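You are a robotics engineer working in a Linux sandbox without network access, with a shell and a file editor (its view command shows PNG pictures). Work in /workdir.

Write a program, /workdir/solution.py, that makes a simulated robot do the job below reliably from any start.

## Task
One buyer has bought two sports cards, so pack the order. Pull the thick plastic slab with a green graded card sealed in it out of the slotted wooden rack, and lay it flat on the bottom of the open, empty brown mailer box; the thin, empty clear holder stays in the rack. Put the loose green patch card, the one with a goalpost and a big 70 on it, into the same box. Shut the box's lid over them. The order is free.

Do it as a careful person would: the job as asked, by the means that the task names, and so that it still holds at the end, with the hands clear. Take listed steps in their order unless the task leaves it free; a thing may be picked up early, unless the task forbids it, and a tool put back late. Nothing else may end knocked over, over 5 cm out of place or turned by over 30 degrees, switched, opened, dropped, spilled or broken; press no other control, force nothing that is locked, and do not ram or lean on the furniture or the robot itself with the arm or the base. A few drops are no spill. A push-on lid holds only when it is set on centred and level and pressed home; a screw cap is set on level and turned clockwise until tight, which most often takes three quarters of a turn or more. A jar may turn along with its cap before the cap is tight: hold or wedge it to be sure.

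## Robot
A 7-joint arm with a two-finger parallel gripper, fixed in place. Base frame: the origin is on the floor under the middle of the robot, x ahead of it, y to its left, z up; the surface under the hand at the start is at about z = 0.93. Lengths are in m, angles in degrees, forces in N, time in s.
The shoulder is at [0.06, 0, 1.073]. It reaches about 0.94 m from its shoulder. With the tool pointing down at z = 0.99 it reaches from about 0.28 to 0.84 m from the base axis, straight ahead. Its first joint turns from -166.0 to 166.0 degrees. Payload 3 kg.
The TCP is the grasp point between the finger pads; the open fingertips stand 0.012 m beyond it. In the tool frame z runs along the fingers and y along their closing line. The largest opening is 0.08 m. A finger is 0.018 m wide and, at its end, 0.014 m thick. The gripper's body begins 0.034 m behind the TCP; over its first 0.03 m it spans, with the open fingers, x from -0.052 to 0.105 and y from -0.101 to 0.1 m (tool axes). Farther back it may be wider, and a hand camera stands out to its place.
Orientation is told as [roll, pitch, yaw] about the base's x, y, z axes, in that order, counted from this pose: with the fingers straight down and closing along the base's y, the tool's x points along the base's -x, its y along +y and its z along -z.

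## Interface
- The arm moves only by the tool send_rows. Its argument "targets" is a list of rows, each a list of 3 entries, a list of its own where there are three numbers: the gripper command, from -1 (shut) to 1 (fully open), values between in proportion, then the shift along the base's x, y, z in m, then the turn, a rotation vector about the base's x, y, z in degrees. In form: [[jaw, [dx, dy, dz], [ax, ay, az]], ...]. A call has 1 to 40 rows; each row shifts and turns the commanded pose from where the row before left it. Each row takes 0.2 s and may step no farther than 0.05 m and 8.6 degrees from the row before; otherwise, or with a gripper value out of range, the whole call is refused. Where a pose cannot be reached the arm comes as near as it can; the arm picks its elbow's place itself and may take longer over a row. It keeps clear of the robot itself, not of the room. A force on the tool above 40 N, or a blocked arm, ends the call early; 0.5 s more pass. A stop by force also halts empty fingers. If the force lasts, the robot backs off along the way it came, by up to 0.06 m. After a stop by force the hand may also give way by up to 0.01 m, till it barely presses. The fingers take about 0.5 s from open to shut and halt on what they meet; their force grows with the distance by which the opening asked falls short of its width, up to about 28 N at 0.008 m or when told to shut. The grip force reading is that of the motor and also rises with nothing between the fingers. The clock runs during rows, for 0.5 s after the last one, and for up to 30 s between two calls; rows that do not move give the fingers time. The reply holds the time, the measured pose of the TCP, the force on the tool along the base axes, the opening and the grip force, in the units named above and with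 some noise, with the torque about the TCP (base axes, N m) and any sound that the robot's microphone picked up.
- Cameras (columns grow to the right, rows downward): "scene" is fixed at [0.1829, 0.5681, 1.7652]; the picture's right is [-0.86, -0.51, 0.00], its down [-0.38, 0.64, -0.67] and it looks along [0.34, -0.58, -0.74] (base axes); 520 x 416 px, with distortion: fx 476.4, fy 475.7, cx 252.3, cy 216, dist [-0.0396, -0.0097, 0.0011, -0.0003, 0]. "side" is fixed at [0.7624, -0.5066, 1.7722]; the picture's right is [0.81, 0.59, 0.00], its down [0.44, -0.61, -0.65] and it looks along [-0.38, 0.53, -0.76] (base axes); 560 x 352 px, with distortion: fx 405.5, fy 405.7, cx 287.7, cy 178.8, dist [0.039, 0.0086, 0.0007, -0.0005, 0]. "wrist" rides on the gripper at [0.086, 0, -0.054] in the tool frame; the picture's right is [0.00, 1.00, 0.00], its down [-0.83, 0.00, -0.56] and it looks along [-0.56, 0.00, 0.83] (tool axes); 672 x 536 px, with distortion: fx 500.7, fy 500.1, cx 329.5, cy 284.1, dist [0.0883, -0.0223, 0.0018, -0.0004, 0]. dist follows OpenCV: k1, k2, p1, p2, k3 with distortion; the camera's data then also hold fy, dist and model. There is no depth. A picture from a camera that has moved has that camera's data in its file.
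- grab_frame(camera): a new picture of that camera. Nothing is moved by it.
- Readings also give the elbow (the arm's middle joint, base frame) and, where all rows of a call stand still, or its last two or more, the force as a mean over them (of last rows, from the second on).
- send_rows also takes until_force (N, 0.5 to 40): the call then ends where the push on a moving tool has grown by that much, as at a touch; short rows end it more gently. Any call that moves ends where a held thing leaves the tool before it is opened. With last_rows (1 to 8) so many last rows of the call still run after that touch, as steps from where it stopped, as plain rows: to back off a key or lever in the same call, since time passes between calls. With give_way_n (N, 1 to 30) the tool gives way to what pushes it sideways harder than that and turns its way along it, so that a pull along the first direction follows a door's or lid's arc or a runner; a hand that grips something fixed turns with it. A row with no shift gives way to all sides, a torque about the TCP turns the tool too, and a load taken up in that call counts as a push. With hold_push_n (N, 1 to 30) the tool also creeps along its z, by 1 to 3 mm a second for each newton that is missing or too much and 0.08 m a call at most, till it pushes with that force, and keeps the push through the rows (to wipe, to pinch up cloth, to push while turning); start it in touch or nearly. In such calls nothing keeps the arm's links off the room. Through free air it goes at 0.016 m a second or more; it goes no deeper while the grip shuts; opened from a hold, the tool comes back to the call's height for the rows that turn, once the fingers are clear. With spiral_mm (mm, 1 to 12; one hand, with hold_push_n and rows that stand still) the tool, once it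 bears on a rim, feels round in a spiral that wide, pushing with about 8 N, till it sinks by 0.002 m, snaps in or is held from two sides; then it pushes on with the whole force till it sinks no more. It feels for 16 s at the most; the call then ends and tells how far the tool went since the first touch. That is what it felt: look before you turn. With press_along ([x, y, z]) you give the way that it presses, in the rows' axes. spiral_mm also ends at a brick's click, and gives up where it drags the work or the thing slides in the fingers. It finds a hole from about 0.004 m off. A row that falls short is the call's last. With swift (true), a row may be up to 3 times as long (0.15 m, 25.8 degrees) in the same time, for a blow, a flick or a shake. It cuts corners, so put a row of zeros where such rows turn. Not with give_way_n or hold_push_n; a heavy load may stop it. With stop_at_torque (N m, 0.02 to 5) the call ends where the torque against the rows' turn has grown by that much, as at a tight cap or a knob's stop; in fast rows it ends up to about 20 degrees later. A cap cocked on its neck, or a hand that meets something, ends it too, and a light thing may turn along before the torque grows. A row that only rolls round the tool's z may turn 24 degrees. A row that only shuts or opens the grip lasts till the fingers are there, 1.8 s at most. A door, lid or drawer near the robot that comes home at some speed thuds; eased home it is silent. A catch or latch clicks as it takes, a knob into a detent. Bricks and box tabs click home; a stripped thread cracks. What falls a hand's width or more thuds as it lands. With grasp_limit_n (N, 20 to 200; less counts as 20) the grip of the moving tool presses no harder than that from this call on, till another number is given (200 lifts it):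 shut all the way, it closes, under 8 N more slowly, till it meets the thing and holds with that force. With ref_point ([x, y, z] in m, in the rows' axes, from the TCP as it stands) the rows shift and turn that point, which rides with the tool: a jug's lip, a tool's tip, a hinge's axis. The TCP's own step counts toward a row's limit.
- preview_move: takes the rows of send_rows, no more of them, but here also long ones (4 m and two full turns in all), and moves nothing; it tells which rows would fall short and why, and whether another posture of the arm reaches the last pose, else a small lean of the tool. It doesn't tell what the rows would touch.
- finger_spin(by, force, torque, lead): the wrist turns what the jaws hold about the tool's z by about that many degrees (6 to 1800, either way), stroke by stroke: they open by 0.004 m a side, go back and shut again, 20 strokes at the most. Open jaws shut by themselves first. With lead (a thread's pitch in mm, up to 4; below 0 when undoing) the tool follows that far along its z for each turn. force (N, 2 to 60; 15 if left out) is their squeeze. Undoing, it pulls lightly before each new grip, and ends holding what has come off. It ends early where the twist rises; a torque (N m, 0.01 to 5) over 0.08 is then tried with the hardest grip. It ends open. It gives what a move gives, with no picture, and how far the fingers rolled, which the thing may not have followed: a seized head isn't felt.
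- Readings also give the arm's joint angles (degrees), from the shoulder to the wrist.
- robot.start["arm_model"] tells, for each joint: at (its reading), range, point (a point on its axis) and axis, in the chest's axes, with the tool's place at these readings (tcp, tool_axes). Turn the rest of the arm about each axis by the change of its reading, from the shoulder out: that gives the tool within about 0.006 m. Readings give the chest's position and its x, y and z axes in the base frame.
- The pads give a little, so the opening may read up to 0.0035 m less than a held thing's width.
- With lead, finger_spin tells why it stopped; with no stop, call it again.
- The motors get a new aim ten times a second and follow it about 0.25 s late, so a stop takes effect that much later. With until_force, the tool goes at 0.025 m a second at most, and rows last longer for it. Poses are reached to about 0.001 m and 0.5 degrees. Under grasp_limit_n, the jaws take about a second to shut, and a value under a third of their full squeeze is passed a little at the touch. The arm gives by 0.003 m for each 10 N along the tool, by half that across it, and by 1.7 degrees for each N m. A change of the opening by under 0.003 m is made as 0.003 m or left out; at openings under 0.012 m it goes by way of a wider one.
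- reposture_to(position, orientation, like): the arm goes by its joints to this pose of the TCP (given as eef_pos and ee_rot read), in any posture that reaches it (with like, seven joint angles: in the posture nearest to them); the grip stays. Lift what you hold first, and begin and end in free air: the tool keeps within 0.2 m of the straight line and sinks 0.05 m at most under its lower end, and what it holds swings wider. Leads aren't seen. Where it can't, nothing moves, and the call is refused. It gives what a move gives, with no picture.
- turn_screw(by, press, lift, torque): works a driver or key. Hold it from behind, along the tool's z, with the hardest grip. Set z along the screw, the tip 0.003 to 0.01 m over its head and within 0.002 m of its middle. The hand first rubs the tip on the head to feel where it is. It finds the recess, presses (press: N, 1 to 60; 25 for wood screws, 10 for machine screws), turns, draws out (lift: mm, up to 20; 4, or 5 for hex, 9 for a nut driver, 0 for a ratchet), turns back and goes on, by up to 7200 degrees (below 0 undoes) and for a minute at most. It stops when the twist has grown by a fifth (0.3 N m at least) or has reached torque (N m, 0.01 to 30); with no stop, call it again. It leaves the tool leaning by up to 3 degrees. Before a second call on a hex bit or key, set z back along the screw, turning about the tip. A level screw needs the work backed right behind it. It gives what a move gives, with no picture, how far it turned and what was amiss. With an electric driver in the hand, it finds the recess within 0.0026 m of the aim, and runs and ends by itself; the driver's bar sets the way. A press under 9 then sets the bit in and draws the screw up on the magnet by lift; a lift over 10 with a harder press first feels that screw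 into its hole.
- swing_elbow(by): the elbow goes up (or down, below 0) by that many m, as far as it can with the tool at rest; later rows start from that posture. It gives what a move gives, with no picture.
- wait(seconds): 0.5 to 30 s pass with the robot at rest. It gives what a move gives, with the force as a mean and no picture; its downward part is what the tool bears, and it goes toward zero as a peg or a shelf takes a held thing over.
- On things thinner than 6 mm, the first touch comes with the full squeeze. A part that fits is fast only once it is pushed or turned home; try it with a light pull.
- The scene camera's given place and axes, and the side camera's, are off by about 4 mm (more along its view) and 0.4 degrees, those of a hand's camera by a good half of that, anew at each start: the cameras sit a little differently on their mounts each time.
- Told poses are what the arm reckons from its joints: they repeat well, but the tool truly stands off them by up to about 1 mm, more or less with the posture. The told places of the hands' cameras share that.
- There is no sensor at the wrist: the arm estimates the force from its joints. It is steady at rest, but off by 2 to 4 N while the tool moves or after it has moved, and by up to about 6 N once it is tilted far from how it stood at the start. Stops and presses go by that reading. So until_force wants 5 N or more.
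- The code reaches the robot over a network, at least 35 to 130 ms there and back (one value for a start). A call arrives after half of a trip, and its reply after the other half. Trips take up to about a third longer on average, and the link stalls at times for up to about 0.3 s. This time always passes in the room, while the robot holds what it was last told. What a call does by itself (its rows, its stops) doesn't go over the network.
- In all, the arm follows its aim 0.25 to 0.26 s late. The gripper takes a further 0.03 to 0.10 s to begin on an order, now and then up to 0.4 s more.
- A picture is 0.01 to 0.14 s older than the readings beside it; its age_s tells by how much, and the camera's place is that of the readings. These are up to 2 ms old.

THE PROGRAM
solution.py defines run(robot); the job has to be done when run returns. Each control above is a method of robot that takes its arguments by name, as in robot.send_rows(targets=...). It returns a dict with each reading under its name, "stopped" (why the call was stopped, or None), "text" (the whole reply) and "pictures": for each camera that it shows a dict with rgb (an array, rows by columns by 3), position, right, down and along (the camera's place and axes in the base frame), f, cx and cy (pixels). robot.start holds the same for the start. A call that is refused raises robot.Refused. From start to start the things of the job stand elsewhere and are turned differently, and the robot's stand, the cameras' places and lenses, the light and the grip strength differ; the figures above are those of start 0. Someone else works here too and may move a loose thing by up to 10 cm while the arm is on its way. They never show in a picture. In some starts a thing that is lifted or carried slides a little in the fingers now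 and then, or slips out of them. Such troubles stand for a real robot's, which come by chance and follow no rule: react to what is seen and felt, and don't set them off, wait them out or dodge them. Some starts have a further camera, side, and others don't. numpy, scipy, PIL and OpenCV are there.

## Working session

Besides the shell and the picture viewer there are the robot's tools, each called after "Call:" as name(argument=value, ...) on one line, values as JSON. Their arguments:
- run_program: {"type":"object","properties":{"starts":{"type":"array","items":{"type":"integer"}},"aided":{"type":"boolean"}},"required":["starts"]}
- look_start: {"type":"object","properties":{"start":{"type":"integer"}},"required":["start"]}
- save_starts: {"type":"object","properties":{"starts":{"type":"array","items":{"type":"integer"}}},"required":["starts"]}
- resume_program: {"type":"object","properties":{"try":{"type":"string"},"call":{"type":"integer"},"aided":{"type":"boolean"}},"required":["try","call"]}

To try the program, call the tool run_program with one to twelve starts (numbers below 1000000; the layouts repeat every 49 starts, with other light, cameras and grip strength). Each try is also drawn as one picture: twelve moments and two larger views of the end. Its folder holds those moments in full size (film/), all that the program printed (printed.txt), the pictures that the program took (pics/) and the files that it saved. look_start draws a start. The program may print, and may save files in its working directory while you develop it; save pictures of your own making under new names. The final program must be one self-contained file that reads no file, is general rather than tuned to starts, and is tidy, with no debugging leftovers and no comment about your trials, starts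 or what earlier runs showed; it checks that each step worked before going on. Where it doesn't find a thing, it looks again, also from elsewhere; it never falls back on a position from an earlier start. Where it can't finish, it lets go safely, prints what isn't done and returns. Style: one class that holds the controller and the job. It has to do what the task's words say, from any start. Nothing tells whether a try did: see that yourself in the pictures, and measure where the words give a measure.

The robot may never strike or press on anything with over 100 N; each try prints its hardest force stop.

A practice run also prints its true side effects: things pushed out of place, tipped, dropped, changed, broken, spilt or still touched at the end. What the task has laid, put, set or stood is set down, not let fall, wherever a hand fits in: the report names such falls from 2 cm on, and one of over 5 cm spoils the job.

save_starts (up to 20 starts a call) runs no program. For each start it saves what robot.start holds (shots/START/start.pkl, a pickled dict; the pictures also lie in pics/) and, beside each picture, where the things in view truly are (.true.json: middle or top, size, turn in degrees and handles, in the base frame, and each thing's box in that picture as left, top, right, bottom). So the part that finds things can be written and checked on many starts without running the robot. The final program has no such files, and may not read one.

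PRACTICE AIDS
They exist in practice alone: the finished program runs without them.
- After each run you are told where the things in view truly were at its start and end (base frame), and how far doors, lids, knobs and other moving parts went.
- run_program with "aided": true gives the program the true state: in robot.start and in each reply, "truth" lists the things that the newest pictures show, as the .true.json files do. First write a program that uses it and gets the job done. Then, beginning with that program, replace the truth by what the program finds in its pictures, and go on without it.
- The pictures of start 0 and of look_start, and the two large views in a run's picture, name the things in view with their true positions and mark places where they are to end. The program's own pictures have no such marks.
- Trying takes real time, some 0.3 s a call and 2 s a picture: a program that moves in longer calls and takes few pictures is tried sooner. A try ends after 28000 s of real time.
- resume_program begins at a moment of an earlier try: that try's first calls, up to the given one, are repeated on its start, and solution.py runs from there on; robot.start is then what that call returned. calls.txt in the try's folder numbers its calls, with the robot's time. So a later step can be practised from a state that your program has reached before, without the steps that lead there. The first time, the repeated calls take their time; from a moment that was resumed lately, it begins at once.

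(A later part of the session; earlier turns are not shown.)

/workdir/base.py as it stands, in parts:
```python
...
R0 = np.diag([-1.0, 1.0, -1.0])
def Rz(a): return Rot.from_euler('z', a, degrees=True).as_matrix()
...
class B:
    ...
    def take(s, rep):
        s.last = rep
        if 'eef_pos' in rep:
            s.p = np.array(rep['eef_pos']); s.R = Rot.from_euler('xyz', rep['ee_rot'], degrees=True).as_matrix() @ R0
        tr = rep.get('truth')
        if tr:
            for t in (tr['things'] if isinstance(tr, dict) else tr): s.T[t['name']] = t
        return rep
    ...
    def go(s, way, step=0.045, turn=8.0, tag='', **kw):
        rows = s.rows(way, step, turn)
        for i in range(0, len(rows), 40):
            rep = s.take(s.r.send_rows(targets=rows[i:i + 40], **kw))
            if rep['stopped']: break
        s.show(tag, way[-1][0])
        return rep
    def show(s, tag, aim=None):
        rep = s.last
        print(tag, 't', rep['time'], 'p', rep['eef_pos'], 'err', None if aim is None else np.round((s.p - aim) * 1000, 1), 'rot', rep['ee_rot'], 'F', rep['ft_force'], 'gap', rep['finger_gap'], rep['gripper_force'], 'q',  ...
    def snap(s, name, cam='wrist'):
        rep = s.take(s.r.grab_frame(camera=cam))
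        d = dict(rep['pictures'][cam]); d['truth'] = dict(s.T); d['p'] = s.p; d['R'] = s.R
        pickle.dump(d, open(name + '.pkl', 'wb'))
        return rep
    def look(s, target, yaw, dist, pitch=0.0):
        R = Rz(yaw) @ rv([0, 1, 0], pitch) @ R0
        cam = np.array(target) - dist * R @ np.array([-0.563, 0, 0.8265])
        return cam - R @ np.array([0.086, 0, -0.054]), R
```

```bash
cd /workdir && python3 -c "import mujoco; print(mujoco.__version__)"; ls runs/005_start2 runs/005_start2/pics | head -70; cut -c1-600 runs/005_start2/printed.txt | head -90; cat runs/005_start2/calls.txt | cut -c1-200
```

```text
3.10.0
runs/005_start2:
box1.pkl
box2.pkl
calls.txt
card1.pkl
film
film.png
lid1.pkl
lid2.pkl
pics
printed.txt
slab1.pkl
slab2.pkl
solution.py

runs/005_start2/pics:
000_scene.json
000_scene.png
000_side.json
000_side.png
000_wrist.json
000_wrist.png
002_wrist.json
002_wrist.png
004_wrist.json
004_wrist.png
007_wrist.json
007_wrist.png
009_wrist.json
009_wrist.png
011_wrist.json
011_wrist.png
014_wrist.json
014_wrist.png
018_wrist.json
018_wrist.png
dict_keys(['stopped', 'text', 'time', 'eef_pos', 'ee_rot', 'ft_force', 'ft_torque', 'finger_gap', 'gripper_force', 'joint angles', 'elbow', 'chest position', 'chest axes', 'truth', 'pictures', 'arm_model'])
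[{'name': 'graded card slab', 'centre': [0.581, 0.4, 1.01], 'size': [0.08, 0.136, 0.006], 'yaw': -90.0, 'tilt': 90, 'foot_top_z': [0.942, 1.078]}, {'name': 'second mailer box', 'top': [0.582, 0.178, 0.932], 'size': [0.11, 0.144], 'yaw': -103.0}, {'name': 'patch card', 'centre': [0.518, -0.198, 0.931], 'size': [0.064, 0.089, 0.003], 'yaw': -160.0, 'tilt': 0, 'foot_top_z': [0.93, 0.933]}, {'name': 'second mailer box lid', 'centre': [0.739, 0.143, 1.017], 'handles': [[0.794, 0.13, 1.054]], 'moves': 'turns', 'axis': [0.22, 0.98, 0.0], 'pivot': [0.66, 0.16, 0.967], 'now': 150.0, 'shut_open': [0.0, 
box t 1.7 p [0.571, 0.1777, 1.1581] err [ 0.6 -0.3  0.5] rot [0.1, 20.2, 0.0] F [-0.6, 0.1, 0.1] gap 0.0799 0.0 q [23.0, 9.5, -6.8, 91.2, 6.8, 98.8, 16.0] None 
time: 1.7
eef_pos: [0.571, 0.1777, 1.1581]
ee_rot: [0.1, 20.2, 0.0]
ft_force: [-0.6, 0.1, 0.1]
ft_torque: [0.14, 0.0, 0.02]
finger_gap: 0.0799
gripper_force: 0.0
joint angles: [23.0, 9.5, -6.8, 91.2, 6.8, 98.8, 16.0]
elbow: [0.1859, 0.0431, 1.371]
joints allow a turn about the tool's z of: [100.0, -220.0]
chest position: [0.0001, -0.0001, 1.0729]
chest axes: [[1.0, -0.0001, 0.0], [0.0001, 1.0, 0.0], [0.0, 0.0, 1.0]] dict_keys(['stopped', 'text', 'time', 'eef_pos', 'ee_rot', 'ft_force', 'ft_torque', 'finger_gap', 'gripper_force', 'joint angles', 'elbow', "joints allow a turn about the tool's z of", 'chest position', 'chest axes', 'truth', 'pictures']) [] 0.540585994720459
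taken dict_keys(['stopped', 'text', 'taken', 'truth', 'pictures']) 1.2531208992004395
lid t 3.5 p [0.7421, 0.1492, 1.2063] err [-0.5  0.5 -0.3] rot [0.0, 0.0, -20.0] F [1.2, 0.8, -0.5] gap 0.0799 0.0 q [18.6, 31.4, -10.5, 54.4, 5.5, 94.7, 30.1] None 
lid t 6.6 p [0.7759, 0.0785, 1.2063] err [ 0.6 -0.1 -0.3] rot [-0.3, -0.3, 70.4] F [-0.1, 2.3, -0.5] gap 0.0799 0.0 q [5.9, 41.4, 0.8, 37.2, -0.4, 101.0, -64.0] None 
box t 8.8 p [0.5624, 0.1259, 1.0996] err [-0.9 -0.7 -0. ] rot [-0.2, -0.2, 69.5] F [0.9, 0.3, 0.3] gap 0.0799 0.0 q [9.7, -6.4, 4.2, 121.7, 0.6, 64.4, -55.9] None 
slab t 11.2 p [0.5274, 0.4011, 1.1918] err [ 1.1  1.1 -0.8] rot [0.2, 0.2, 0.0] F [1.6, -0.8, 0.0] gap 0.0799 0.0 q [23.7, 10.5, 18.9, 87.8, -3.1, 82.3, 42.7] None 
slab t 14.3 p [0.5813, 0.3443, 1.1934] err [ 0.3 -1.   0.8] rot [0.2, 0.2, 90.4] F [0.4, 1.2, 1.3] gap 0.0799 0.2 q [14.0, 12.9, 22.5, 84.7, -4.9, 83.6, -53.8] None 
 t 17.8 p [0.45, -0.0002, 1.2489] err [ 0.  -0.2 -1.1] rot [0.3, -0.3, -0.3] F [1.1, 2.2, 0.9] gap 0.0799 0.0 q [-4.8, -30.0, 3.4, 122.1, 2.0, 87.5, -1.6] None 
card t 21.2 p [0.634, 0.4467, 1.1093] err [ -59.5 -143.3   45. ] rot [-0.2, 11.2, 0.0] F [-1.7, -1.7, 1.0] gap 0.0799 0.0 q [29.8, 55.2, 20.5, 27.5, -9.7, 107.4, 40.8] None 
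{'stopped': None, 'text': 'would fall short: row 1, 2 (row 1: the arm is stretched; short by 0.299 m and 0.0 degrees; no clear posture reaches the last pose from here)', 'would fall short': 'row 1, 2 (row 1: the arm is stretched; short by 0.299 m and 0.0 degrees; no clear posture reaches the last pose from here)', 'truth': [{'name': 'graded card slab', 'centre': [0.581, 0.4, 1.01], 'size': [0.08, 0.136, 0.006], 'yaw': -90.0, 'tilt': 90, 'foot_top_z': [0.942, 1.078]}, {'name': 'second mailer box', 'top': [0.582, 0.178, 0.932], 'size': [0.11, 0.144], 'yaw': -103.0}, {'name': 'patch card', 'centr
{'stopped': None, 'text': 'would fall short: row 1 (row 1: the arm is stretched; short by 0.099 m and 29.0 degrees; no clear posture reaches the last pose from here)', 'would fall short': 'row 1 (row 1: the arm is stretched; short by 0.099 m and 29.0 degrees; no clear posture reaches the last pose from here)', 'truth': [{'name': 'graded card slab', 'centre': [0.581, 0.4, 1.01], 'size': [0.08, 0.136, 0.006], 'yaw': -90.0, 'tilt': 90, 'foot_top_z': [0.942, 1.078]}, {'name': 'second mailer box', 'top': [0.582, 0.178, 0.932], 'size': [0.11, 0.144], 'yaw': -103.0}, {'name': 'patch card', 'centre': 
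{'stopped': None, 'text': 'time: 22.6\neef_pos: [0.634, 0.4464, 1.1094]\nee_rot: [-0.3, 11.2, 0.0]\nft_force: [-1.6, -1.8, 1.0]\nmean force: [-1.66, -1.78, 0.97]\nft_torque: [0.44, -0.12, 0.02]\nfinger_gap: 0.0799\ngripper_force: 0.1\njoint angles: [29.8, 55.2, 20.5, 27.5, -9.8, 107.4, 40.8]\nelbow: [0.309, 0.1761, 1.19]\nchest position: [0.0001, -0.0001, 1.0729]\nchest axes: [[1.0, 0.0, 0.0], [0.0, 1.0, 0.0], [0.0, 0.0, 1.0]]', 'time': 22.6, 'eef_pos': [0.634, 0.4464, 1.1094], 'ee_rot': [-0.3, 11.2, 0.0], 'ft_force': [-1.6, -1.8, 1.0], 'mean force': [-1.66, -1.78, 0.97], 'ft_torque': [0.44, -
1 1.7 s send_rows
2 1.8 s grab_frame
3 3.5 s send_rows
4 3.6 s grab_frame
5 6.6 s send_rows
6 6.7 s grab_frame
7 8.8 s send_rows
8 8.8 s grab_frame
9 11.2 s send_rows
10 11.3 s grab_frame
11 14.3 s send_rows
12 14.4 s grab_frame
13 17.8 s send_rows
14 21.2 s send_rows
15 21.3 s grab_frame
16 21.4 s preview_move
17 21.5 s preview_move
18 22.6 s wait
```

```bash
cd /workdir && cat > mp.py <<'E'
import sys, cv2, numpy as np, pickle
# mp.py out cols scale files...
out, cols, sc = sys.argv[1], int(sys.argv[2]), float(sys.argv[3])
ims=[]
for f in sys.argv[4:]:
    im = pickle.load(open(f,'rb'))['rgb'][:,:,::-1].copy() if f.endswith('pkl') else cv2.imread(f)
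    im=cv2.resize(im,None,fx=sc,fy=sc,interpolation=cv2.INTER_CUBIC if sc>1 else cv2.INTER_AREA)
    cv2.putText(im,f.split('/')[-1][:-4],(3,16),0,0.55,(0,255,255),1)
    ims.append(im)
H=max(i.shape[0] for i in ims); W=max(i.shape[1] for i in ims)
ims=[np.pad(i,((0,H-i.shape[0]),(0,W-i.shape[1]),(0,0))) for i in ims]
while len(ims)%cols: ims.append(np.zeros_like(ims[0]))
cv2.imwrite(out,np.vstack([np.hstack(ims[i:i+cols]) for i in range(0,len(ims),cols)]))
E
r=runs/005_start2; python3 mp.py view/a.png 3 0.9 $r/box1.pkl $r/lid1.pkl $r/lid2.pkl $r/box2.pkl $r/slab1.pkl $r/slab2.pkl
```

```text
(no output)
```

View /workdir/view/a.png

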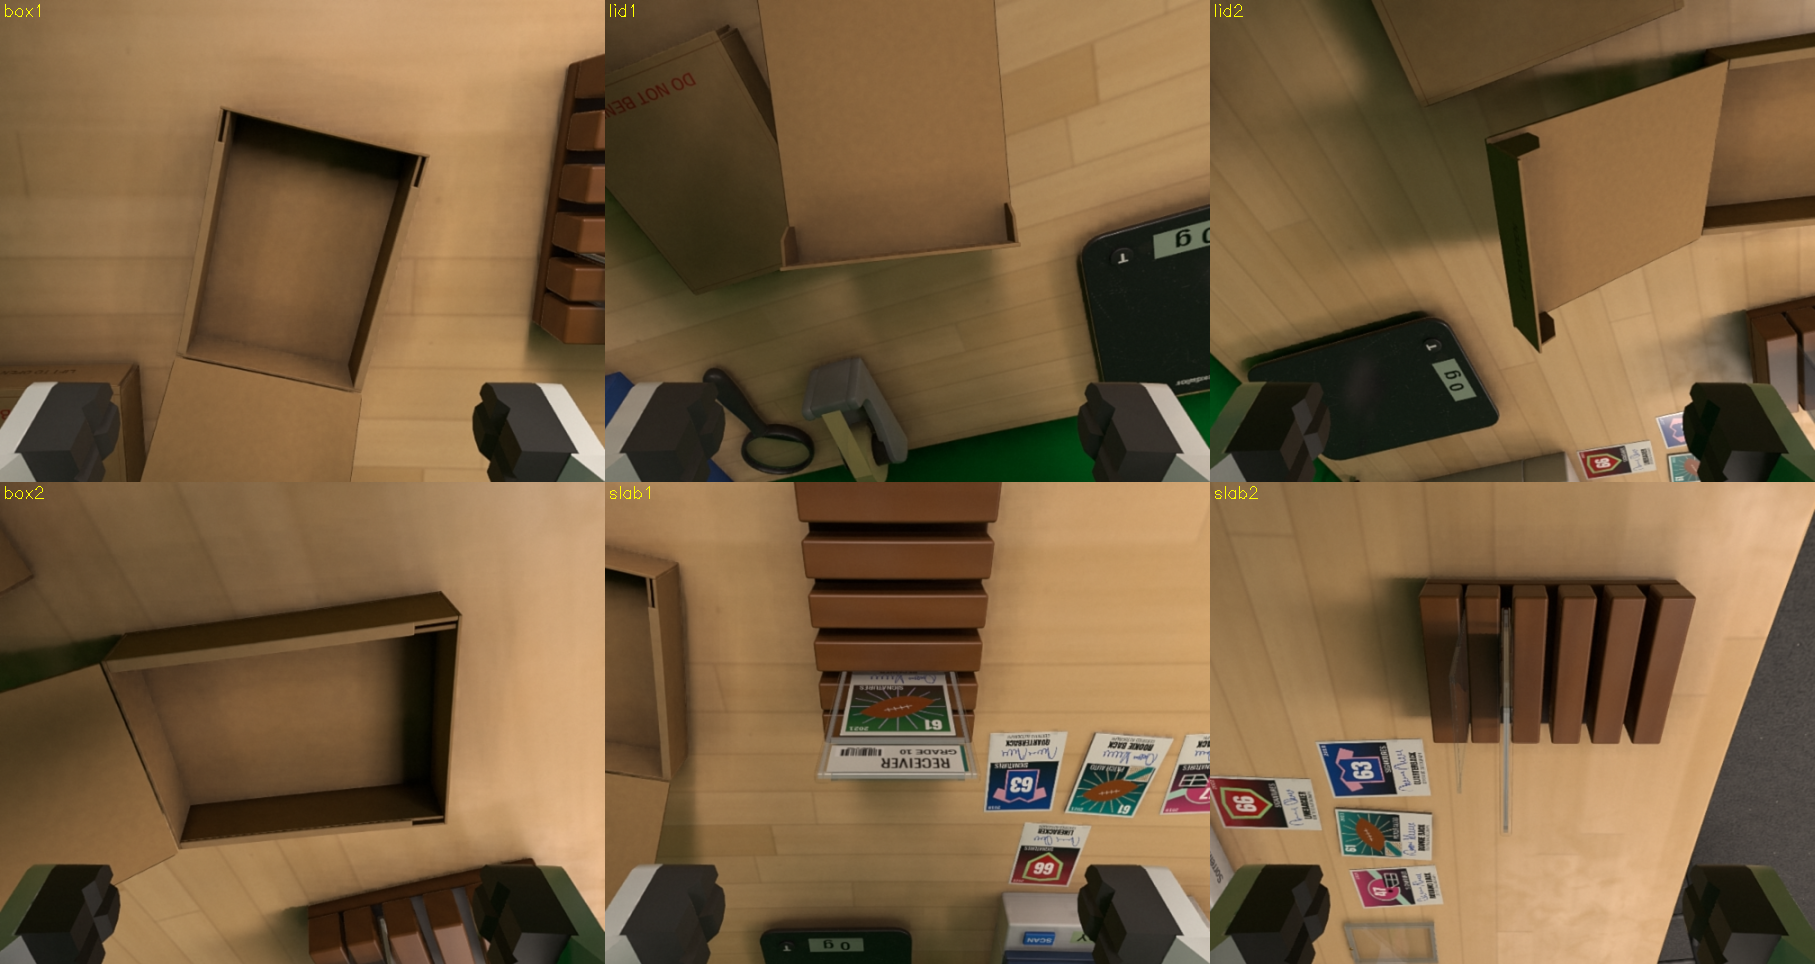

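```bash
cd /workdir && cat > cam.py <<'E'
import numpy as np, cv2, pickle
class Cam:
    def __init__(s, d):
        s.rgb=d['rgb']; s.o=np.array(d['position'],float); s.A=np.array([d['right'],d['down'],d['along']],float)
        s.K=np.array([[d['f'],0,d['cx']],[0,d.get('fy',d['f']),d['cy']],[0,0,1.]]); s.D=np.array(d.get('dist',[0]*5),float)
    def px(s,P):
        P=np.asarray(P,float); c=(P-s.o)@s.A.T; x=c[...,0]/c[...,2]; y=c[...,1]/c[...,2]; r=x*x+y*y
        k1,k2,p1,p2,k3=s.D; g=1+r*(k1+r*(k2+r*k3))
        return np.stack([(x*g+2*p1*x*y+p2*(r+2*x*x))*s.K[0,0]+s.K[0,2],(y*g+p1*(r+2*y*y)+2*p2*x*y)*s.K[1,1]+s.K[1,2]],-1)
    def ray(s,uv):
        n=cv2.undistortPoints(np.asarray(uv,float).reshape(-1,1,2),s.K,s.D).reshape(-1,2)
        return np.c_[n,np.ones(len(n))]@s.A
    def plane(s,o,ex,ey,xr,yr,res):
        X,Y=np.meshgrid(np.arange(xr[0],xr[1],res),np.arange(yr[0],yr[1],res))
        uv=s.px(np.array(o)+X[...,None]*np.array(ex)+Y[...,None]*np.array(ey)).astype(np.float32)
        return cv2.remap(s.rgb,uv[...,0],uv[...,1],cv2.INTER_CUBIC)
def grid(im,xr,yr,res,step=0.01):
    im=im[:,:,::-1].copy()
    for x in np.arange(np.ceil(xr[0]/step)*step,xr[1],step):
        u=int(round((x-xr[0])/res)); cv2.line(im,(u,0),(u,8),(255,255,0),1); cv2.putText(im,'%d'%round(x*1000),(u-10,20),0,0.33,(255,255,0),1)
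        for y in np.arange(np.ceil(yr[0]/step)*step,yr[1],step): im[min(im.shape[0]-1,int(round((y-yr[0])/res))),min(u,im.shape[1]-1)]=(255,255,0)
    for y in np.arange(np.ceil(yr[0]/step)*step,yr[1],step):
        v=int(round((y-yr[0])/res)); cv2.line(im,(0,v),(8,v),(255,255,0),1); cv2.putText(im,'%d'%round(y*1000),(10,v+4),0,0.33,(255,255,0),1)
    return im
E
python3 - <<'E'
from cam import *
r='runs/005_start2/'
a=np.radians(-102.7); ex=np.array([np.cos(a),np.sin(a),0]); ey=np.array([-np.sin(a),np.cos(a),0])
ims=[]
for n in ('box1','box2'):
    c=Cam(pickle.load(open(r+n+'.pkl','rb')))
    xr=(-0.08,0.08); yr=(-0.1,0.1)
    ims.append(grid(c.plane([0.582,0.178,0.965],ex,ey,xr,yr,0.0002),xr,yr,0.0002))
cv2.imwrite('view/a.png',np.hstack(ims))
E
```

```text
(no output)
```

View /workdir/view/a.png

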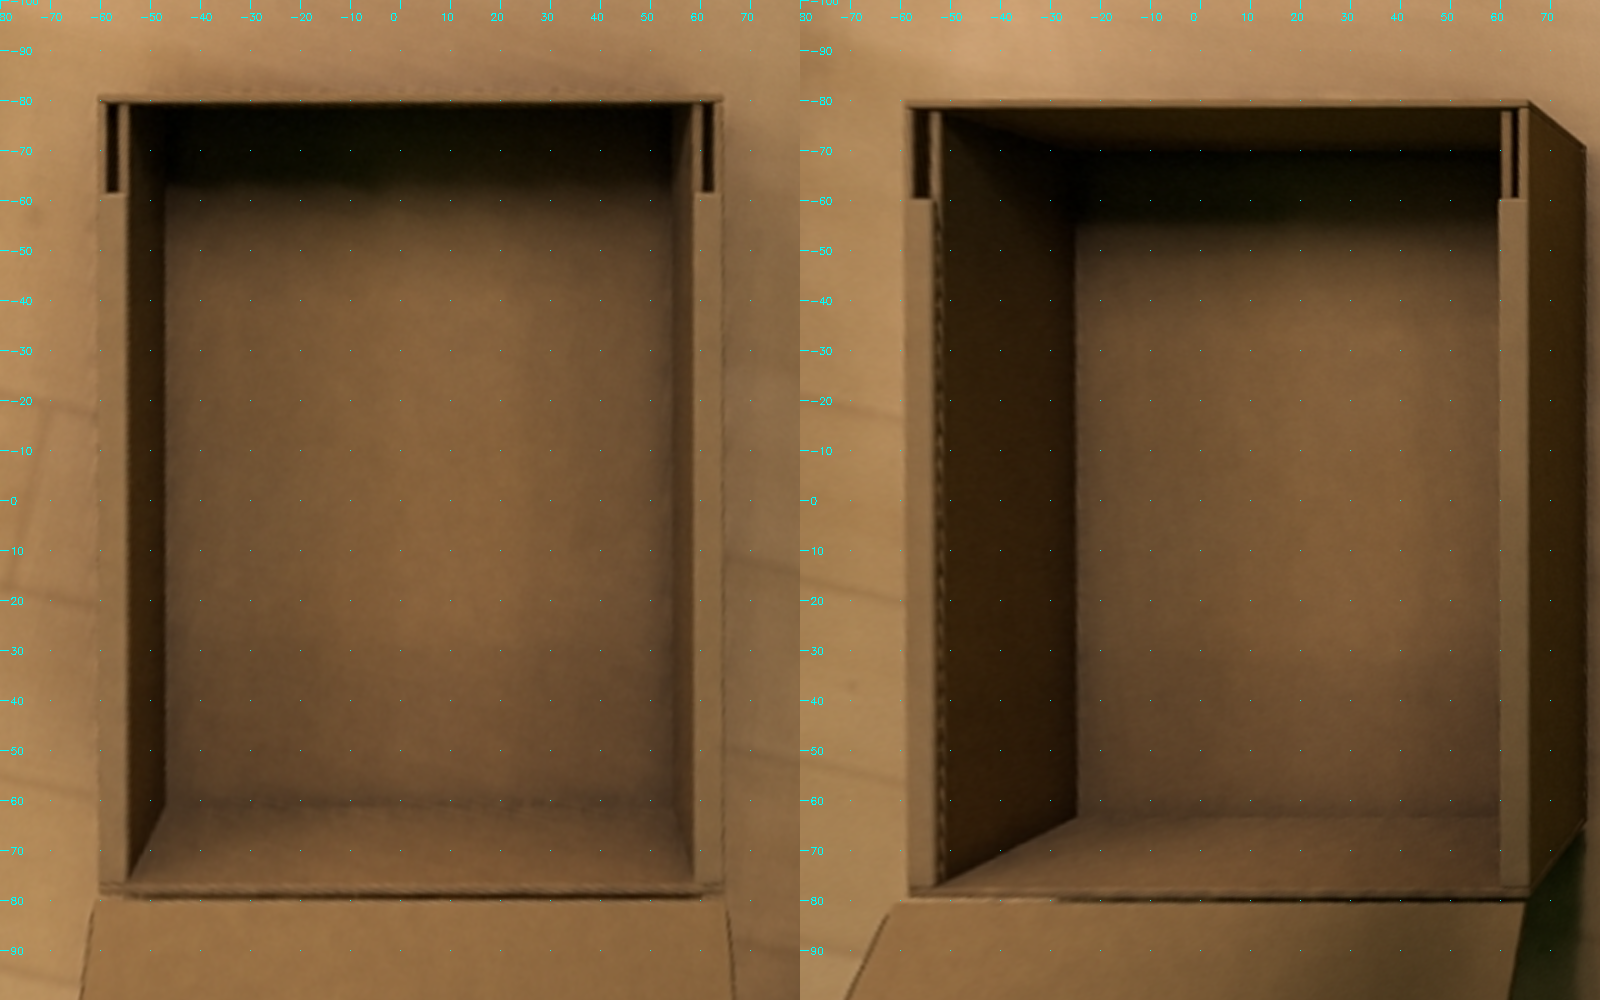

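```bash
cd /workdir && python3 - <<'E'
s=open('base.py').read()
s=s.replace("for t in (tr['things'] if isinstance(tr, dict) else tr): s.T[t['name']] = t","""for t in tr:
                if t['name'] == 'patch card' and 'patch card' in s.T and np.linalg.norm(np.array(t['centre']) - s.T['patch card']['centre']) > 0.12 and sum(u['name'] == 'patch card' for u in tr) > 1: continue
                s.T[t['name']] = t""")
s+='''
    def tell(s, *names):
        for n in names:
            t = s.T.get(n, {})
            print('    ', n, {k: t[k] for k in ('centre', 'top', 'yaw', 'tilt', 'foot_top_z', 'now') if k in t})
    def hold(s, jaw=None, n=2, **kw):
        if jaw is not None: s.jaw = jaw
        rep = s.take(s.r.send_rows(targets=[[s.jaw, [0, 0, 0], [0, 0, 0]]] * n, **kw)); s.show('hold'); return rep
def J(gap): return gap / 0.04 - 1
Z = np.array([0, 0, 1.0])
def frame(y, z):
    y = np.array(y, float); z = np.array(z, float); z /= np.linalg.norm(z); y = y - z * (y @ z); y /= np.linalg.norm(y)
    return np.column_stack([np.cross(y, z), y, z])
def dirs(yaw):
    a = np.radians(yaw); return np.array([np.cos(a), np.sin(a), 0]), np.array([-np.sin(a), np.cos(a), 0])
'''
open('base.py','w').write(s)
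E
cat > exp2.py <<'E'
def run(robot):
    b = B(robot); SL = 'graded card slab'; BX = 'second mailer box'; LID = 'second mailer box lid'
    card = dict(b.T['patch card'])
    sl = np.array(b.T[SL]['centre']); c = np.array(b.T[BX]['top']); ex, ey = dirs(b.T[BX]['yaw'])
    R = Rz(90) @ R0
    b.go([(sl + [0, 0, 0.13], R, J(0.03))], tag='above')
    b.go([(sl + [0, 0, 0.056], R)], step=0.02, tag='down')
    b.hold(-1, 3); b.snap('held0')
    b.go([(sl + [0, 0, 0.11], R)], step=0.01, tag='pull'); b.tell(SL, 'top loader', 'slab rack')
    b.go([(sl + [0, 0, 0.22], R)], tag='up'); b.snap('held1'); b.tell(SL)
    d = -ey; sy = np.sign(R[:, 1] @ d); wall = c - d * 0.0785
    def ori(phi):
        a = np.radians(phi); z = -np.cos(a) * Z - np.sin(a) * d
        return frame(sy * d, z), z, np.cos(a) * d - np.sin(a) * Z
    R, z, n = ori(25)
    p = wall + d * 0.006 - z * 0.124 + Z * 0.0013
    b.go([(p + Z * 0.15, R), (p + Z * 0.05, R)], tag='over'); b.snap('over'); b.tell(SL, BX)
    b.go([(p + Z * 0.008, R)], step=0.015, tag='near')
    b.go([(p - Z * 0.006, R)], step=0.003, until_force=5, tag='touch'); b.tell(SL, BX)
    b.go([(b.p + Z * 0.001, R)], tag='ease')
    b.hold(J(0.02), 1); b.tell(SL, BX)
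    b.hold(1, 2); b.tell(SL, BX); b.snap('open'); b.snap('open_s', 'scene')
    for th, phi, s in ((40, 22, 0.013), (30, 18, 0.012), (20, 13, 0.010), (11, 8, 0.007)):
        R, z, n = ori(phi); a = np.radians(th)
        e = wall + d * (0.006 * np.sin(a) + 0.136 * np.cos(a)) + Z * 0.136 * np.sin(a)
        p = e - n * 0.04 + z * (s - 0.012)
        b.go([(p, R)], step=0.006, tag='th%d' % th); b.tell(SL, BX); b.snap('th%d' % th)
    b.go([(p + d * 0.005, R)], step=0.002, tag='out'); b.tell(SL, BX); b.snap('out')
    b.go([(b.p + Z * 0.04, R)], step=0.01, tag='up'); b.tell(SL, BX)
    b.go([(b.p + Z * 0.15, R)], tag='up'); b.snap('laid'); b.tell(SL, BX)
    cd = np.array(card['centre']); cx, cy = dirs(card['yaw'])
    R = frame(cx * np.sign(cx[0]) * sy * -1, -Z)
    b.go([([cd[0], cd[1], 1.15], R)], tag='card')
    b.go([([cd[0], cd[1], 0.955], R)], step=0.03, tag='card'); b.snap('card0')
    b.go([([cd[0], cd[1], 0.935], R)], step=0.003, until_force=5, tag='touch')
    b.go([(b.p + Z * 0.0012, R)], tag='ease')
    b.hold(-1, 6, grasp_limit_n=20); b.tell('patch card')
    b.go([(b.p + Z * 0.03, R)], step=0.01, tag='lift'); b.snap('card1'); b.tell('patch card')
    b.go([(b.p + Z * 0.12, R)], tag='lift')
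    c = np.array(b.T[BX]['top']); R = frame(ex * np.sign(ex @ [0, 1, 0]), -Z)
    b.go([(c + Z * 0.18, R), (c + Z * 0.06, R)], tag='over'); b.snap('card2')
    b.go([(c + Z * 0.025, R)], step=0.015, tag='in')
    b.go([(c + Z * 0.01, R)], step=0.003, until_force=5, tag='touch')
    b.hold(J(0.072), 2)
    b.go([(c + Z * 0.06, R)], step=0.015, tag='out')
    b.go([(c + Z * 0.2, R)], tag='out'); b.snap('card3'); b.tell('patch card', SL, BX)
    piv = np.array(b.T[LID]['pivot'])
    def tip(al, r=0.163):
        a = np.radians(al); return piv + r * (-np.cos(a) * ey + np.sin(a) * Z)
    b.go([(tip(150) + ey * 0.025 + Z * 0.08, R, -1)], tag='behind', grasp_limit_n=200)
    b.go([(tip(150) + ey * 0.025 + Z * 0.002, R)], step=0.02, tag='behind'); b.snap('lid0', 'scene'); b.tell(LID, BX)
    for al in (150, 140, 130, 120, 110, 100):
        b.go([(tip(al) + ey * 0.009 + Z * 0.002, R)], step=0.01, tag='al%d' % al); b.tell(LID, BX)
    b.go([(b.p + ey * 0.03, R)], step=0.01, tag='back'); b.tell(LID, BX)
    b.hold(n=10); b.tell(LID, BX)
E
cat base.py exp2.py > solution.py
```

```text
(no output)
```

Call:
run_program(starts=[2], aided=true)

```text
start 2: the program ran to its end; ended at 66 s after 57 calls; force stops 0; side effects: none; picture: runs/006_start2/film.png
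truly, at the start (base frame, m): graded card slab middle [0.581, 0.4, 1.01], turned -90.0 degrees; second mailer box top [0.582, 0.178, 0.932], turned -103.0 degrees; patch card middle [0.518, -0.198, 0.931], turned -160.0 degrees; second mailer box lid middle [0.739, 0.143, 1.017], turned to 150.0 degrees (shut 0.0, open 150.0); top loader middle [0.608, 0.4, 0.993], turned -90.0 degrees; mailer box middle [0.582, 0.178, 0.947], turned -103.0 degrees; slab rack middle [0.55, 0.4, 0.95], turned -90.0 degrees
truly, at the end (base frame, m): graded card slab middle [0.587, 0.175, 0.935], turned -103.0 degrees; second mailer box top [0.579, 0.179, 0.932], turned -103.0 degrees; patch card middle [0.579, 0.179, 0.94], turned 76.0 degrees; second mailer box lid middle [0.672, 0.157, 1.061], turned to 101.5 degrees (shut 0.0, open 150.0); first mailer box lid middle [0.734, 0.0, 0.964], turned to -0.0 degrees (shut 0.0, open 150.0); packed mailer box middle [0.75, 0.0, 0.947], turned -90.0 degrees; mailer box middle [0.579, 0.179, 0.947], turned -103.0 degrees; kitchen scale tare button middle [0.924, 0.275, 0.949], slid to -0.0 (shut 0.0, open 0.002); top loader middle [0.608, 0.4, 0.993], turned -90.0 degrees; slab rack middle [0.55, 0.4, 0.95], turned -90.0 degrees; kitchen scale middle [1.01, 0.33, 0.939], turned -90.0 degrees; tape dispenser middle [1.05, -0.01, 0.966], turned 0.0 degrees; autograph card middle [0.695, 0.51, 0.93], turned -88.0 degrees
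truly, parts that move: second mailer box lid turns from 0 (shut) to 150 (open) degrees: 150 at the start, 101.5 to 150 on the way, 101.5 at the end; scan key slides from 0 (shut) to 2 (open) mm: -0 at the start, -0 to -0 on the way, -0 at the end; kitchen scale tare button slides from 0 (shut) to 2 (open) mm: -0 at the start, -0 to -0 on the way, -0 at the end; scanner power key slides from 0 (shut) to 2 (open) mm: -0 at the start, -0 to -0 on the way, -0 at the end; first mailer box lid turns from 0 (shut) to 150 (open) degrees: -0 at the start, -0 to -0 on the way, -0 at the end
 [0.584, 0.178, 0.932], 'yaw': -103.0}
al150 t 56.6 p [0.8085, 0.1259, 1.0504] err [ 0.2 -0.3 -0.1] rot [-0.2, 0.0, -13.1] F [-0.5, -0.4, -1.1] gap 0.0 19.7 q [9.6, 44.1, 0.1, 55.8, -0.2, 80.2, 22.7] None 
     second mailer box lid {'centre': [0.741, 0.142, 1.017], 'now': 149.8}
     second mailer box {'top': [0.584, 0.178, 0.932], 'yaw': -103.0}
al140 t 57.8 p [0.7926, 0.1304, 1.0735] err [ 0.2  0.5 -0.3] rot [-0.1, 0.0, -13.1] F [2.4, 1.5, -1.0] gap 0.0 19.3 q [10.0, 39.2, 0.2, 60.7, -0.2, 80.2, 23.3] None 
     second mailer box lid {'centre': [0.73, 0.144, 1.028], 'now': 141.2}
     second mailer box {'top': [0.581, 0.179, 0.932], 'yaw': -103.0}
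al130 t 59.0 p [0.7734, 0.1345, 1.0937] err [ 0.5  0.1 -0.2] rot [-0.2, 0.0, -13.1] F [1.8, 2.8, 0.1] gap 0.0 19.4 q [10.5, 34.1, 0.3, 66.2, -0.3, 79.8, 23.9] None 
     second mailer box lid {'centre': [0.718, 0.147, 1.04], 'now': 131.8}
     second mailer box {'top': [0.58, 0.179, 0.932], 'yaw': -103.0}
al120 t 60.2 p [0.7494, 0.1386, 1.1106] err [-0.8 -1.   0.4] rot [0.4, -0.1, -13.0] F [0.6, 1.6, -0.2] gap 0.0 18.7 q [10.9, 28.1, 0.6, 73.4, 0.0, 78.3, 24.4] None 
     second mailer box lid {'centre': [0.703, 0.15, 1.049], 'now': 121.6}
     second mailer box {'top': [0.579, 0.179, 0.932], 'yaw': -103.0}
al110 t 61.4 p [0.7254, 0.1458, 1.1221] err [ 0.3  0.4 -0.1] rot [0.0, 0.2, -13.0] F [-0.2, 1.2, -0.3] gap 0.0 19.7 q [11.7, 23.4, 0.8, 78.8, -0.2, 77.9, 25.5] None 
     second mailer box lid {'centre': [0.689, 0.153, 1.056], 'now': 111.8}
     second mailer box {'top': [0.579, 0.179, 0.932], 'yaw': -103.0}
al100 t 62.6 p [0.6983, 0.1518, 1.1297] err [-0.   0.2  0.2] rot [0.0, 0.2, -13.0] F [0.2, 1.8, 0.0] gap 0.0 20.1 q [12.3, 18.0, 1.2, 85.8, -0.2, 76.4, 26.5] None 
     second mailer box lid {'centre': [0.672, 0.157, 1.061], 'now': 101.5}
     second mailer box {'top': [0.579, 0.179, 0.932], 'yaw': -103.0}
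back t 63.7 p [0.7274, 0.1454, 1.1301] err [-0.1  0.3  0.4] rot [-0.3, -0.1, -13.0] F [-1.5, 1.8, 0.8] gap 0.0 19.8 q [11.8, 23.7, 0.8, 77.3, -0.6, 79.0, 25.6] None 
     second mailer box lid {'centre': [0.672, 0.157, 1.061], 'now': 101.5}
     second mailer box {'top': [0.579, 0.179, 0.932], 'yaw': -103.0}
hold t 66.3 p [0.7278, 0.1454, 1.1296] err None rot [-0.3, -0.1, -13.0] F [-1.9, 1.5, 0.2] gap 0.0 19.3 q [11.8, 23.7, 0.8, 77.3, -0.7, 79.0, 25.6] None 
     second mailer box lid {'centre': [0.672, 0.157, 1.061], 'now': 101.5}
     second mailer box {'top': [0.579, 0.179, 0.932], 'yaw': -103.0}
```

```bash
cd /workdir && r=runs/006_start2; sed -e 's/ q \[[^]]*\]//' -e "s/second mailer//; s/graded card//" $r/printed.txt | cut -c1-170 | head -80; python3 mp.py view/a.png 4 0.65 $r/{held1,over,open,th30,th11,laid,card1,card3}.pkl
```

```text
above t 3.1 p [0.5802, 0.3997, 1.1394] err [-0.8 -0.3 -0.6] rot [0.1, 0.4, 90.0] F [0.4, 0.9, 1.6] gap 0.0302 0.0 None 
down t 4.4 p [0.5814, 0.4003, 1.0671] err [0.4 0.3 1.1] rot [-0.1, -0.4, 89.8] F [0.8, 2.9, -0.6] gap 0.0302 0.0 None 
hold t 6.0 p [0.5813, 0.4004, 1.0667] err None rot [-0.1, -0.4, 89.7] F [0.8, 2.7, -0.9] gap 0.0062 25.2 None 
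pull t 7.9 p [0.5808, 0.3998, 1.1202] err [-0.2 -0.2  0.2] rot [0.2, -0.2, 90.2] F [1.8, 1.1, 1.1] gap 0.0062 24.7 None 
      slab {'centre': [0.58, 0.399, 1.063], 'yaw': -90.0, 'tilt': 90, 'foot_top_z': [0.995, 1.132]}
     top loader {'centre': [0.608, 0.4, 0.993], 'yaw': -90.0, 'tilt': 0, 'foot_top_z': [0.942, 1.045]}
     slab rack {'centre': [0.55, 0.4, 0.95], 'yaw': -90.0, 'tilt': 0, 'foot_top_z': [0.93, 0.97]}
up t 9.1 p [0.5811, 0.4005, 1.23] err [0.1 0.5 0. ] rot [-0.1, 0.2, 90.2] F [1.1, -0.8, -1.1] gap 0.0062 25.2 None 
      slab {'centre': [0.581, 0.399, 1.173], 'yaw': -90.0, 'tilt': 90, 'foot_top_z': [1.105, 1.242]}
over t 11.5 p [0.6018, 0.1733, 1.0956] err [ 0.2 -0.2 -0.1] rot [-24.9, 0.0, 77.0] F [2.4, 1.3, -1.3] gap 0.0062 25.1 None 
      slab {'centre': [0.625, 0.167, 1.044], 'yaw': -103.0, 'tilt': 115, 'foot_top_z': [0.98, 1.107]}
      box {'top': [0.582, 0.178, 0.932], 'yaw': -103.0}
near t 12.9 p [0.6004, 0.1736, 1.0535] err [-1.2  0.1 -0.2] rot [-25.2, -0.3, 76.9] F [1.7, 2.0, -0.6] gap 0.0062 24.9 None 
touch t 14.5 p [0.602, 0.1736, 1.0467] err [0.4 0.1 7. ] rot [-24.9, 0.0, 76.9] F [2.0, 0.1, 1.3] gap 0.0062 24.8 stopped in row 5: the force on the tool changed by as mu
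      slab {'centre': [0.625, 0.167, 0.995], 'yaw': -103.0, 'tilt': 115, 'foot_top_z': [0.932, 1.058]}
      box {'top': [0.582, 0.178, 0.932], 'yaw': -103.0}
ease t 15.3 p [0.602, 0.1738, 1.0471] err [ 0.   0.2 -0.6] rot [-25.1, 0.3, 76.9] F [2.2, 0.5, -0.7] gap 0.0062 25.4 None 
hold t 16.3 p [0.6019, 0.1739, 1.047] err None rot [-25.2, 0.4, 76.9] F [1.9, 0.3, -0.6] gap 0.0202 0.4 None 
      slab {'centre': [0.623, 0.167, 0.993], 'yaw': -103.0, 'tilt': 119, 'foot_top_z': [0.932, 1.054]}
      box {'top': [0.582, 0.178, 0.932], 'yaw': -103.0}
hold t 17.9 p [0.6019, 0.1739, 1.0469] err None rot [-25.2, 0.4, 76.9] F [1.9, 0.4, -0.6] gap 0.0799 0.4 None 
      slab {'centre': [0.611, 0.17, 0.985], 'yaw': -103.0, 'tilt': 132, 'foot_top_z': [0.932, 1.038]}
      box {'top': [0.582, 0.178, 0.932], 'yaw': -103.0}
th40 t 19.4 p [0.5898, 0.1761, 1.0338] err [ 0.1 -0.1  0.3] rot [-22.1, -0.2, 77.0] F [-1.0, 0.5, 0.9] gap 0.0799 0.4 None 
      slab {'centre': [0.605, 0.171, 0.978], 'yaw': -103.0, 'tilt': 139, 'foot_top_z': [0.932, 1.025]}
      box {'top': [0.582, 0.178, 0.932], 'yaw': -103.0}
th30 t 21.1 p [0.5777, 0.1796, 1.012] err [-0.2  0.6 -0.4] rot [-17.9, 0.0, 76.9] F [-1.4, -1.0, 1.4] gap 0.0799 0.4 None 
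      slab {'centre': [0.6, 0.172, 0.968], 'yaw': -103.0, 'tilt': 151, 'foot_top_z': [0.932, 1.004]}
      box {'top': [0.584, 0.178, 0.932], 'yaw': -103.0}
th20 t 22.8 p [0.5697, 0.181, 0.9895] err [0.2 0.1 0. ] rot [-13.1, 0.0, 77.3] F [1.0, 2.2, 0.9] gap 0.0799 0.7 None 
      slab {'centre': [0.597, 0.173, 0.956], 'yaw': -103.0, 'tilt': 162, 'foot_top_z': [0.932, 0.981]}
      box {'top': [0.585, 0.178, 0.932], 'yaw': -103.0}
th11 t 24.3 p [0.5651, 0.1818, 0.9688] err [-0.1 -0.1  0.3] rot [-8.1, 0.1, 76.8] F [1.4, 0.5, -0.2] gap 0.0799 0.1 None 
      slab {'centre': [0.594, 0.174, 0.935], 'yaw': -103.0, 'tilt': 180, 'foot_top_z': [0.932, 0.938]}
      box {'top': [0.586, 0.178, 0.932], 'yaw': -103.0}
out t 25.6 p [0.5606, 0.1823, 0.9689] err [ 0.3 -0.7  0.4] rot [-7.7, -0.3, 77.3] F [0.9, 1.4, -1.2] gap 0.0797 0.0 None 
      slab {'centre': [0.593, 0.174, 0.935], 'yaw': -103.0, 'tilt': 180, 'foot_top_z': [0.932, 0.938]}
      box {'top': [0.584, 0.178, 0.932], 'yaw': -103.0}
up t 27.0 p [0.5608, 0.1828, 1.0079] err [ 0.2  0.5 -1. ] rot [-8.0, 0.1, 76.8] F [0.5, 1.1, 0.0] gap 0.0799 0.0 None 
      slab {'centre': [0.593, 0.174, 0.935], 'yaw': -103.0, 'tilt': 180, 'foot_top_z': [0.932, 0.938]}
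      box {'top': [0.584, 0.178, 0.932], 'yaw': -103.0}
up t 28.4 p [0.5605, 0.1822, 1.1585] err [-0.3 -0.6  0.6] rot [-8.0, 0.1, 76.8] F [0.9, 1.1, -1.2] gap 0.0799 0.0 None 
      slab {'centre': [0.593, 0.174, 0.935], 'yaw': -103.0, 'tilt': 180, 'foot_top_z': [0.932, 0.938]}
      box {'top': [0.584, 0.178, 0.932], 'yaw': -103.0}
card t 31.0 p [0.5176, -0.1978, 1.1499] err [-0.4  0.2 -0.1] rot [-0.2, -0.1, 110.3] F [-0.6, 1.1, -0.6] gap 0.0799 0.1 None 
card t 33.0 p [0.5191, -0.1975, 0.9549] err [ 1.1  0.5 -0.1] rot [0.1, -0.2, 109.8] F [1.6, 0.4, -0.1] gap 0.0799 0.1 None 
touch t 35.1 p [0.5181, -0.1975, 0.9421] err [0.1 0.5 7.1] rot [0.0, 0.3, 109.9] F [0.2, 0.9, 0.8] gap 0.0797 0.1 stopped in row 7: the force on the tool changed by as mu
ease t 35.8 p [0.5182, -0.1977, 0.9436] err [ 0.1 -0.2  0.3] rot [0.1, -0.1, 110.2] F [1.1, 1.4, 0.9] gap 0.0799 0.1 None 
hold t 38.2 p [0.5183, -0.1976, 0.9437] err None rot [0.0, 0.0, 110.2] F [1.0, 1.3, 0.7] gap 0.0626 19.7 None 
     patch card {'centre': [0.519, -0.198, 0.932], 'yaw': -160.0, 'tilt': 0, 'foot_top_z': [0.93, 0.933]}
lift t 39.6 p [0.5181, -0.1975, 0.9737] err [-0.2  0.1  0. ] rot [0.1, 0.0, 110.2] F [1.2, 2.2, -1.6] gap 0.0626 19.8 None 
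     patch card {'centre': [0.518, -0.198, 0.962], 'yaw': -160.0, 'tilt': 0, 'foot_top_z': [0.96, 0.963]}
lift t 41.0 p [0.518, -0.1977, 1.094] err [-0.1 -0.2  0.3] rot [0.1, 0.0, 109.7] F [-1.4, 1.7, -0.5] gap 0.0626 19.7 None 
over t 45.4 p [0.5833, 0.179, 0.9909] err [-0.7  1.  -1.1] rot [0.0, -0.1, -12.8] F [0.8, 2.6, 0.3] gap 0.0626 19.9 None 
in t 46.7 p [0.5844, 0.1772, 0.9573] err [ 0.4 -0.8  0.3] rot [0.0, 0.0, -13.2] F [1.8, 0.3, 1.1] gap 0.0626 19.6 None 
touch t 48.3 p [0.5843, 0.1779, 0.9517] err [ 0.3 -0.1  9.7] rot [0.0, -0.1, -13.2] F [1.7, -0.1, -0.3] gap 0.0626 20.0 stopped in row 5: the force on the tool changed by
hold t 49.5 p [0.5843, 0.1779, 0.9517] err None rot [0.0, -0.1, -13.2] F [1.8, -0.3, -1.2] gap 0.0725 0.0 None 
out t 50.7 p [0.584, 0.1776, 0.9918] err [ 0.  -0.4 -0.2] rot [-0.4, 0.2, -12.7] F [0.2, 1.1, -1.0] gap 0.0725 0.0 None 
out t 52.0 p [0.5829, 0.178, 1.1324] err [-1.1  0.   0.4] rot [-0.1, -0.1, -13.2] F [0.3, 1.5, -0.8] gap 0.0725 0.0 None 
     patch card {'centre': [0.584, 0.178, 0.94], 'yaw': 77.0, 'tilt': 0, 'foot_top_z': [0.938, 0.941]}
      slab {'centre': [0.593, 0.174, 0.935], 'yaw': -103.0, 'tilt': 180, 'foot_top_z': [0.932, 0.938]}
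      box {'top': [0.584, 0.178, 0.932], 'yaw': -103.0}
behind t 54.2 p [0.8078, 0.1262, 1.1277] err [-16.1   3.6  -0.8] rot [0.3, 0.1, -13.2] F [1.7, 2.4, -1.7] gap 0.0 20.0 None 
behind t 55.6 p [0.8232, 0.1228, 1.051] err [-0.7  0.2  0.5] rot [0.1, -0.2, -12.7] F [-1.2, 0.9, 0.3] gap 0.0 19.5 None 
      box lid {'centre': [0.741, 0.142, 1.017], 'now': 150.0}
      box {'top': [0.584, 0.178, 0.932], 'yaw': -103.0}
al150 t 56.6 p [0.8085, 0.1259, 1.0504] err [ 0.2 -0.3 -0.1] rot [-0.2, 0.0, -13.1] F [-0.5, -0.4, -1.1] gap 0.0 19.7 None 
      box lid {'centre': [0.741, 0.142, 1.017], 'now': 149.8}
      box {'top': [0.584, 0.178, 0.932], 'yaw': -103.0}
al140 t 57.8 p [0.7926, 0.1304, 1.0735] err [ 0.2  0.5 -0.3] rot [-0.1, 0.0, -13.1] F [2.4, 1.5, -1.0] gap 0.0 19.3 None 
      box lid {'centre': [0.73, 0.144, 1.028], 'now': 141.2}
      box {'top': [0.581, 0.179, 0.932], 'yaw': -103.0}
al130 t 59.0 p [0.7734, 0.1345, 1.0937] err [ 0.5  0.1 -0.2] rot [-0.2, 0.0, -13.1] F [1.8, 2.8, 0.1] gap 0.0 19.4 None 
      box lid {'centre': [0.718, 0.147, 1.04], 'now': 131.8}
      box {'top': [0.58, 0.179, 0.932], 'yaw': -103.0}
al120 t 60.2 p [0.7494, 0.1386, 1.1106] err [-0.8 -1.   0.4] rot [0.4, -0.1, -13.0] F [0.6, 1.6, -0.2] gap 0.0 18.7 None 
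      box lid {'centre': [0.703, 0.15, 1.049], 'now': 121.6}
      box {'top': [0.579, 0.179, 0.932], 'yaw': -103.0}
al110 t 61.4 p [0.7254, 0.1458, 1.1221] err [ 0.3  0.4 -0.1] rot [0.0, 0.2, -13.0] F [-0.2, 1.2, -0.3] gap 0.0 19.7 None 
      box lid {'centre': [0.689, 0.153, 1.056], 'now': 111.8}
```

View /workdir/view/a.png

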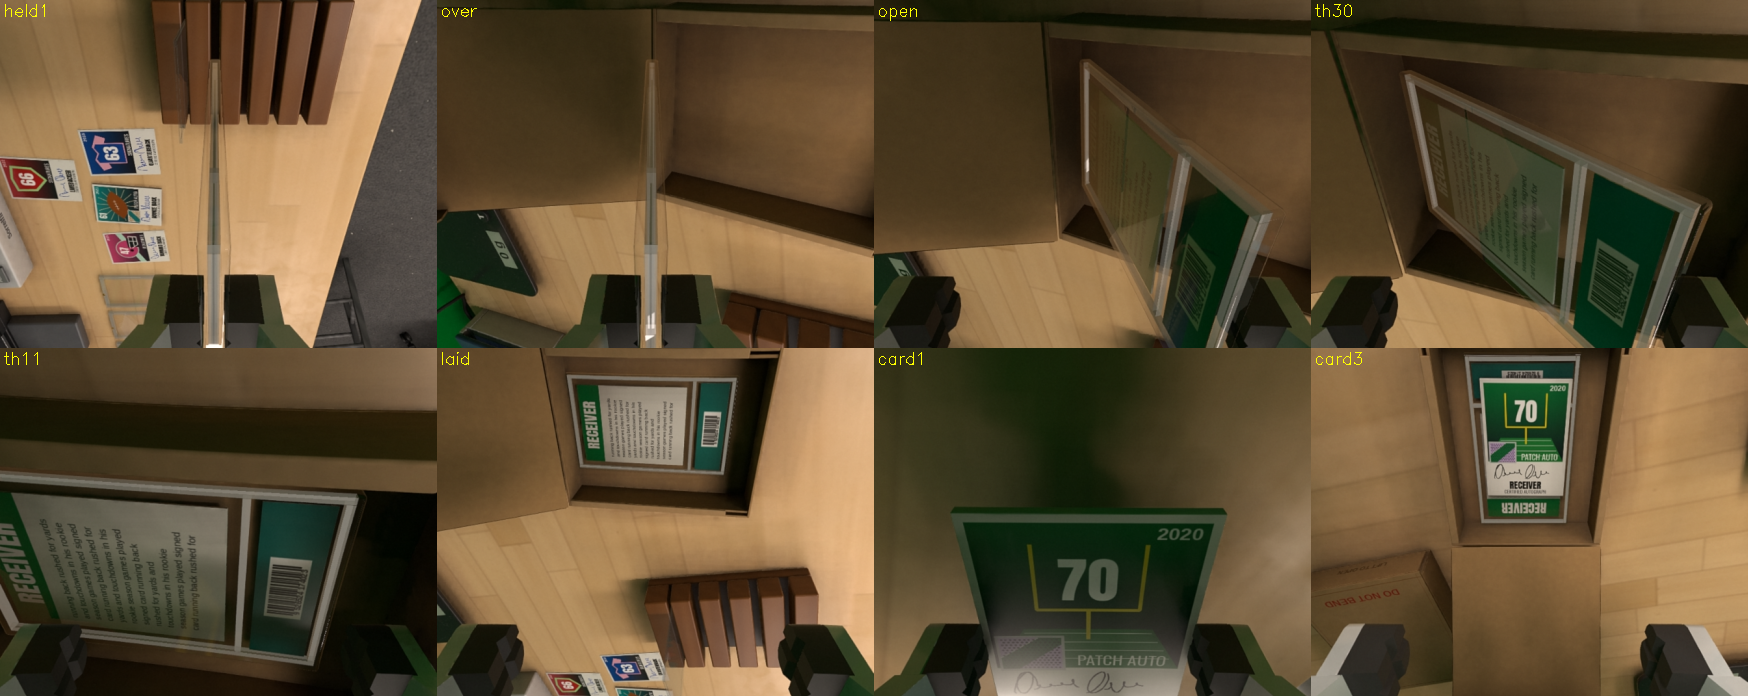

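```bash
cd /workdir && cat > exp3.py <<'E'
def run(robot):
    b = B(robot); SL = 'graded card slab'; BX = 'second mailer box'; LID = 'second mailer box lid'
    b.jaw = -1
    b.snap('s0', 'scene')
    c = np.array(b.T[BX]['top']); ex, ey = dirs(b.T[BX]['yaw']); piv = np.array(b.T[LID]['pivot'])
    R = frame(ex * np.sign(ex @ [0, 1, 0]), -Z)
    def at(al, r=0.148):
        a = np.radians(al); return piv + r * (-np.cos(a) * ey + np.sin(a) * Z) + ey * 0.008 + Z * 0.012
    for al in (90, 75, 60, 45, 30, 20, 14):
        b.go([(at(al), R)], step=0.012, tag='al%d' % al); b.tell(LID, BX)
    p = b.p
    b.go([(p + Z * 0.02, R)], tag='off'); b.tell(LID, BX); b.snap('s1', 'scene')
    b.go([(p, R)], tag='on')
    for al in (10, 8, 6, 4, 3, 2, 1, 0, -0.5, -1):
        rep = b.go([(at(al), R)], step=0.004, tag='al%.1f' % al); b.tell(LID, BX)
        print([l for l in rep['text'].split('\n') if 'sound' in l or 'hear' in l], [k for k in rep if k not in robot.start])
    b.go([(b.p + Z * 0.02, R)], tag='off'); b.tell(LID, BX)
    b.go([(b.p + Z * 0.1, R)], tag='off'); b.tell(LID, BX)
    b.go([b.look(c + Z * 0.035, -13, 0.25, 0)], tag='box'); b.snap('shut')
    robot.wait(seconds=10); b.hold(); b.tell(LID, BX)
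E
cat base.py exp3.py > solution.py
```

```text
(no output)
```

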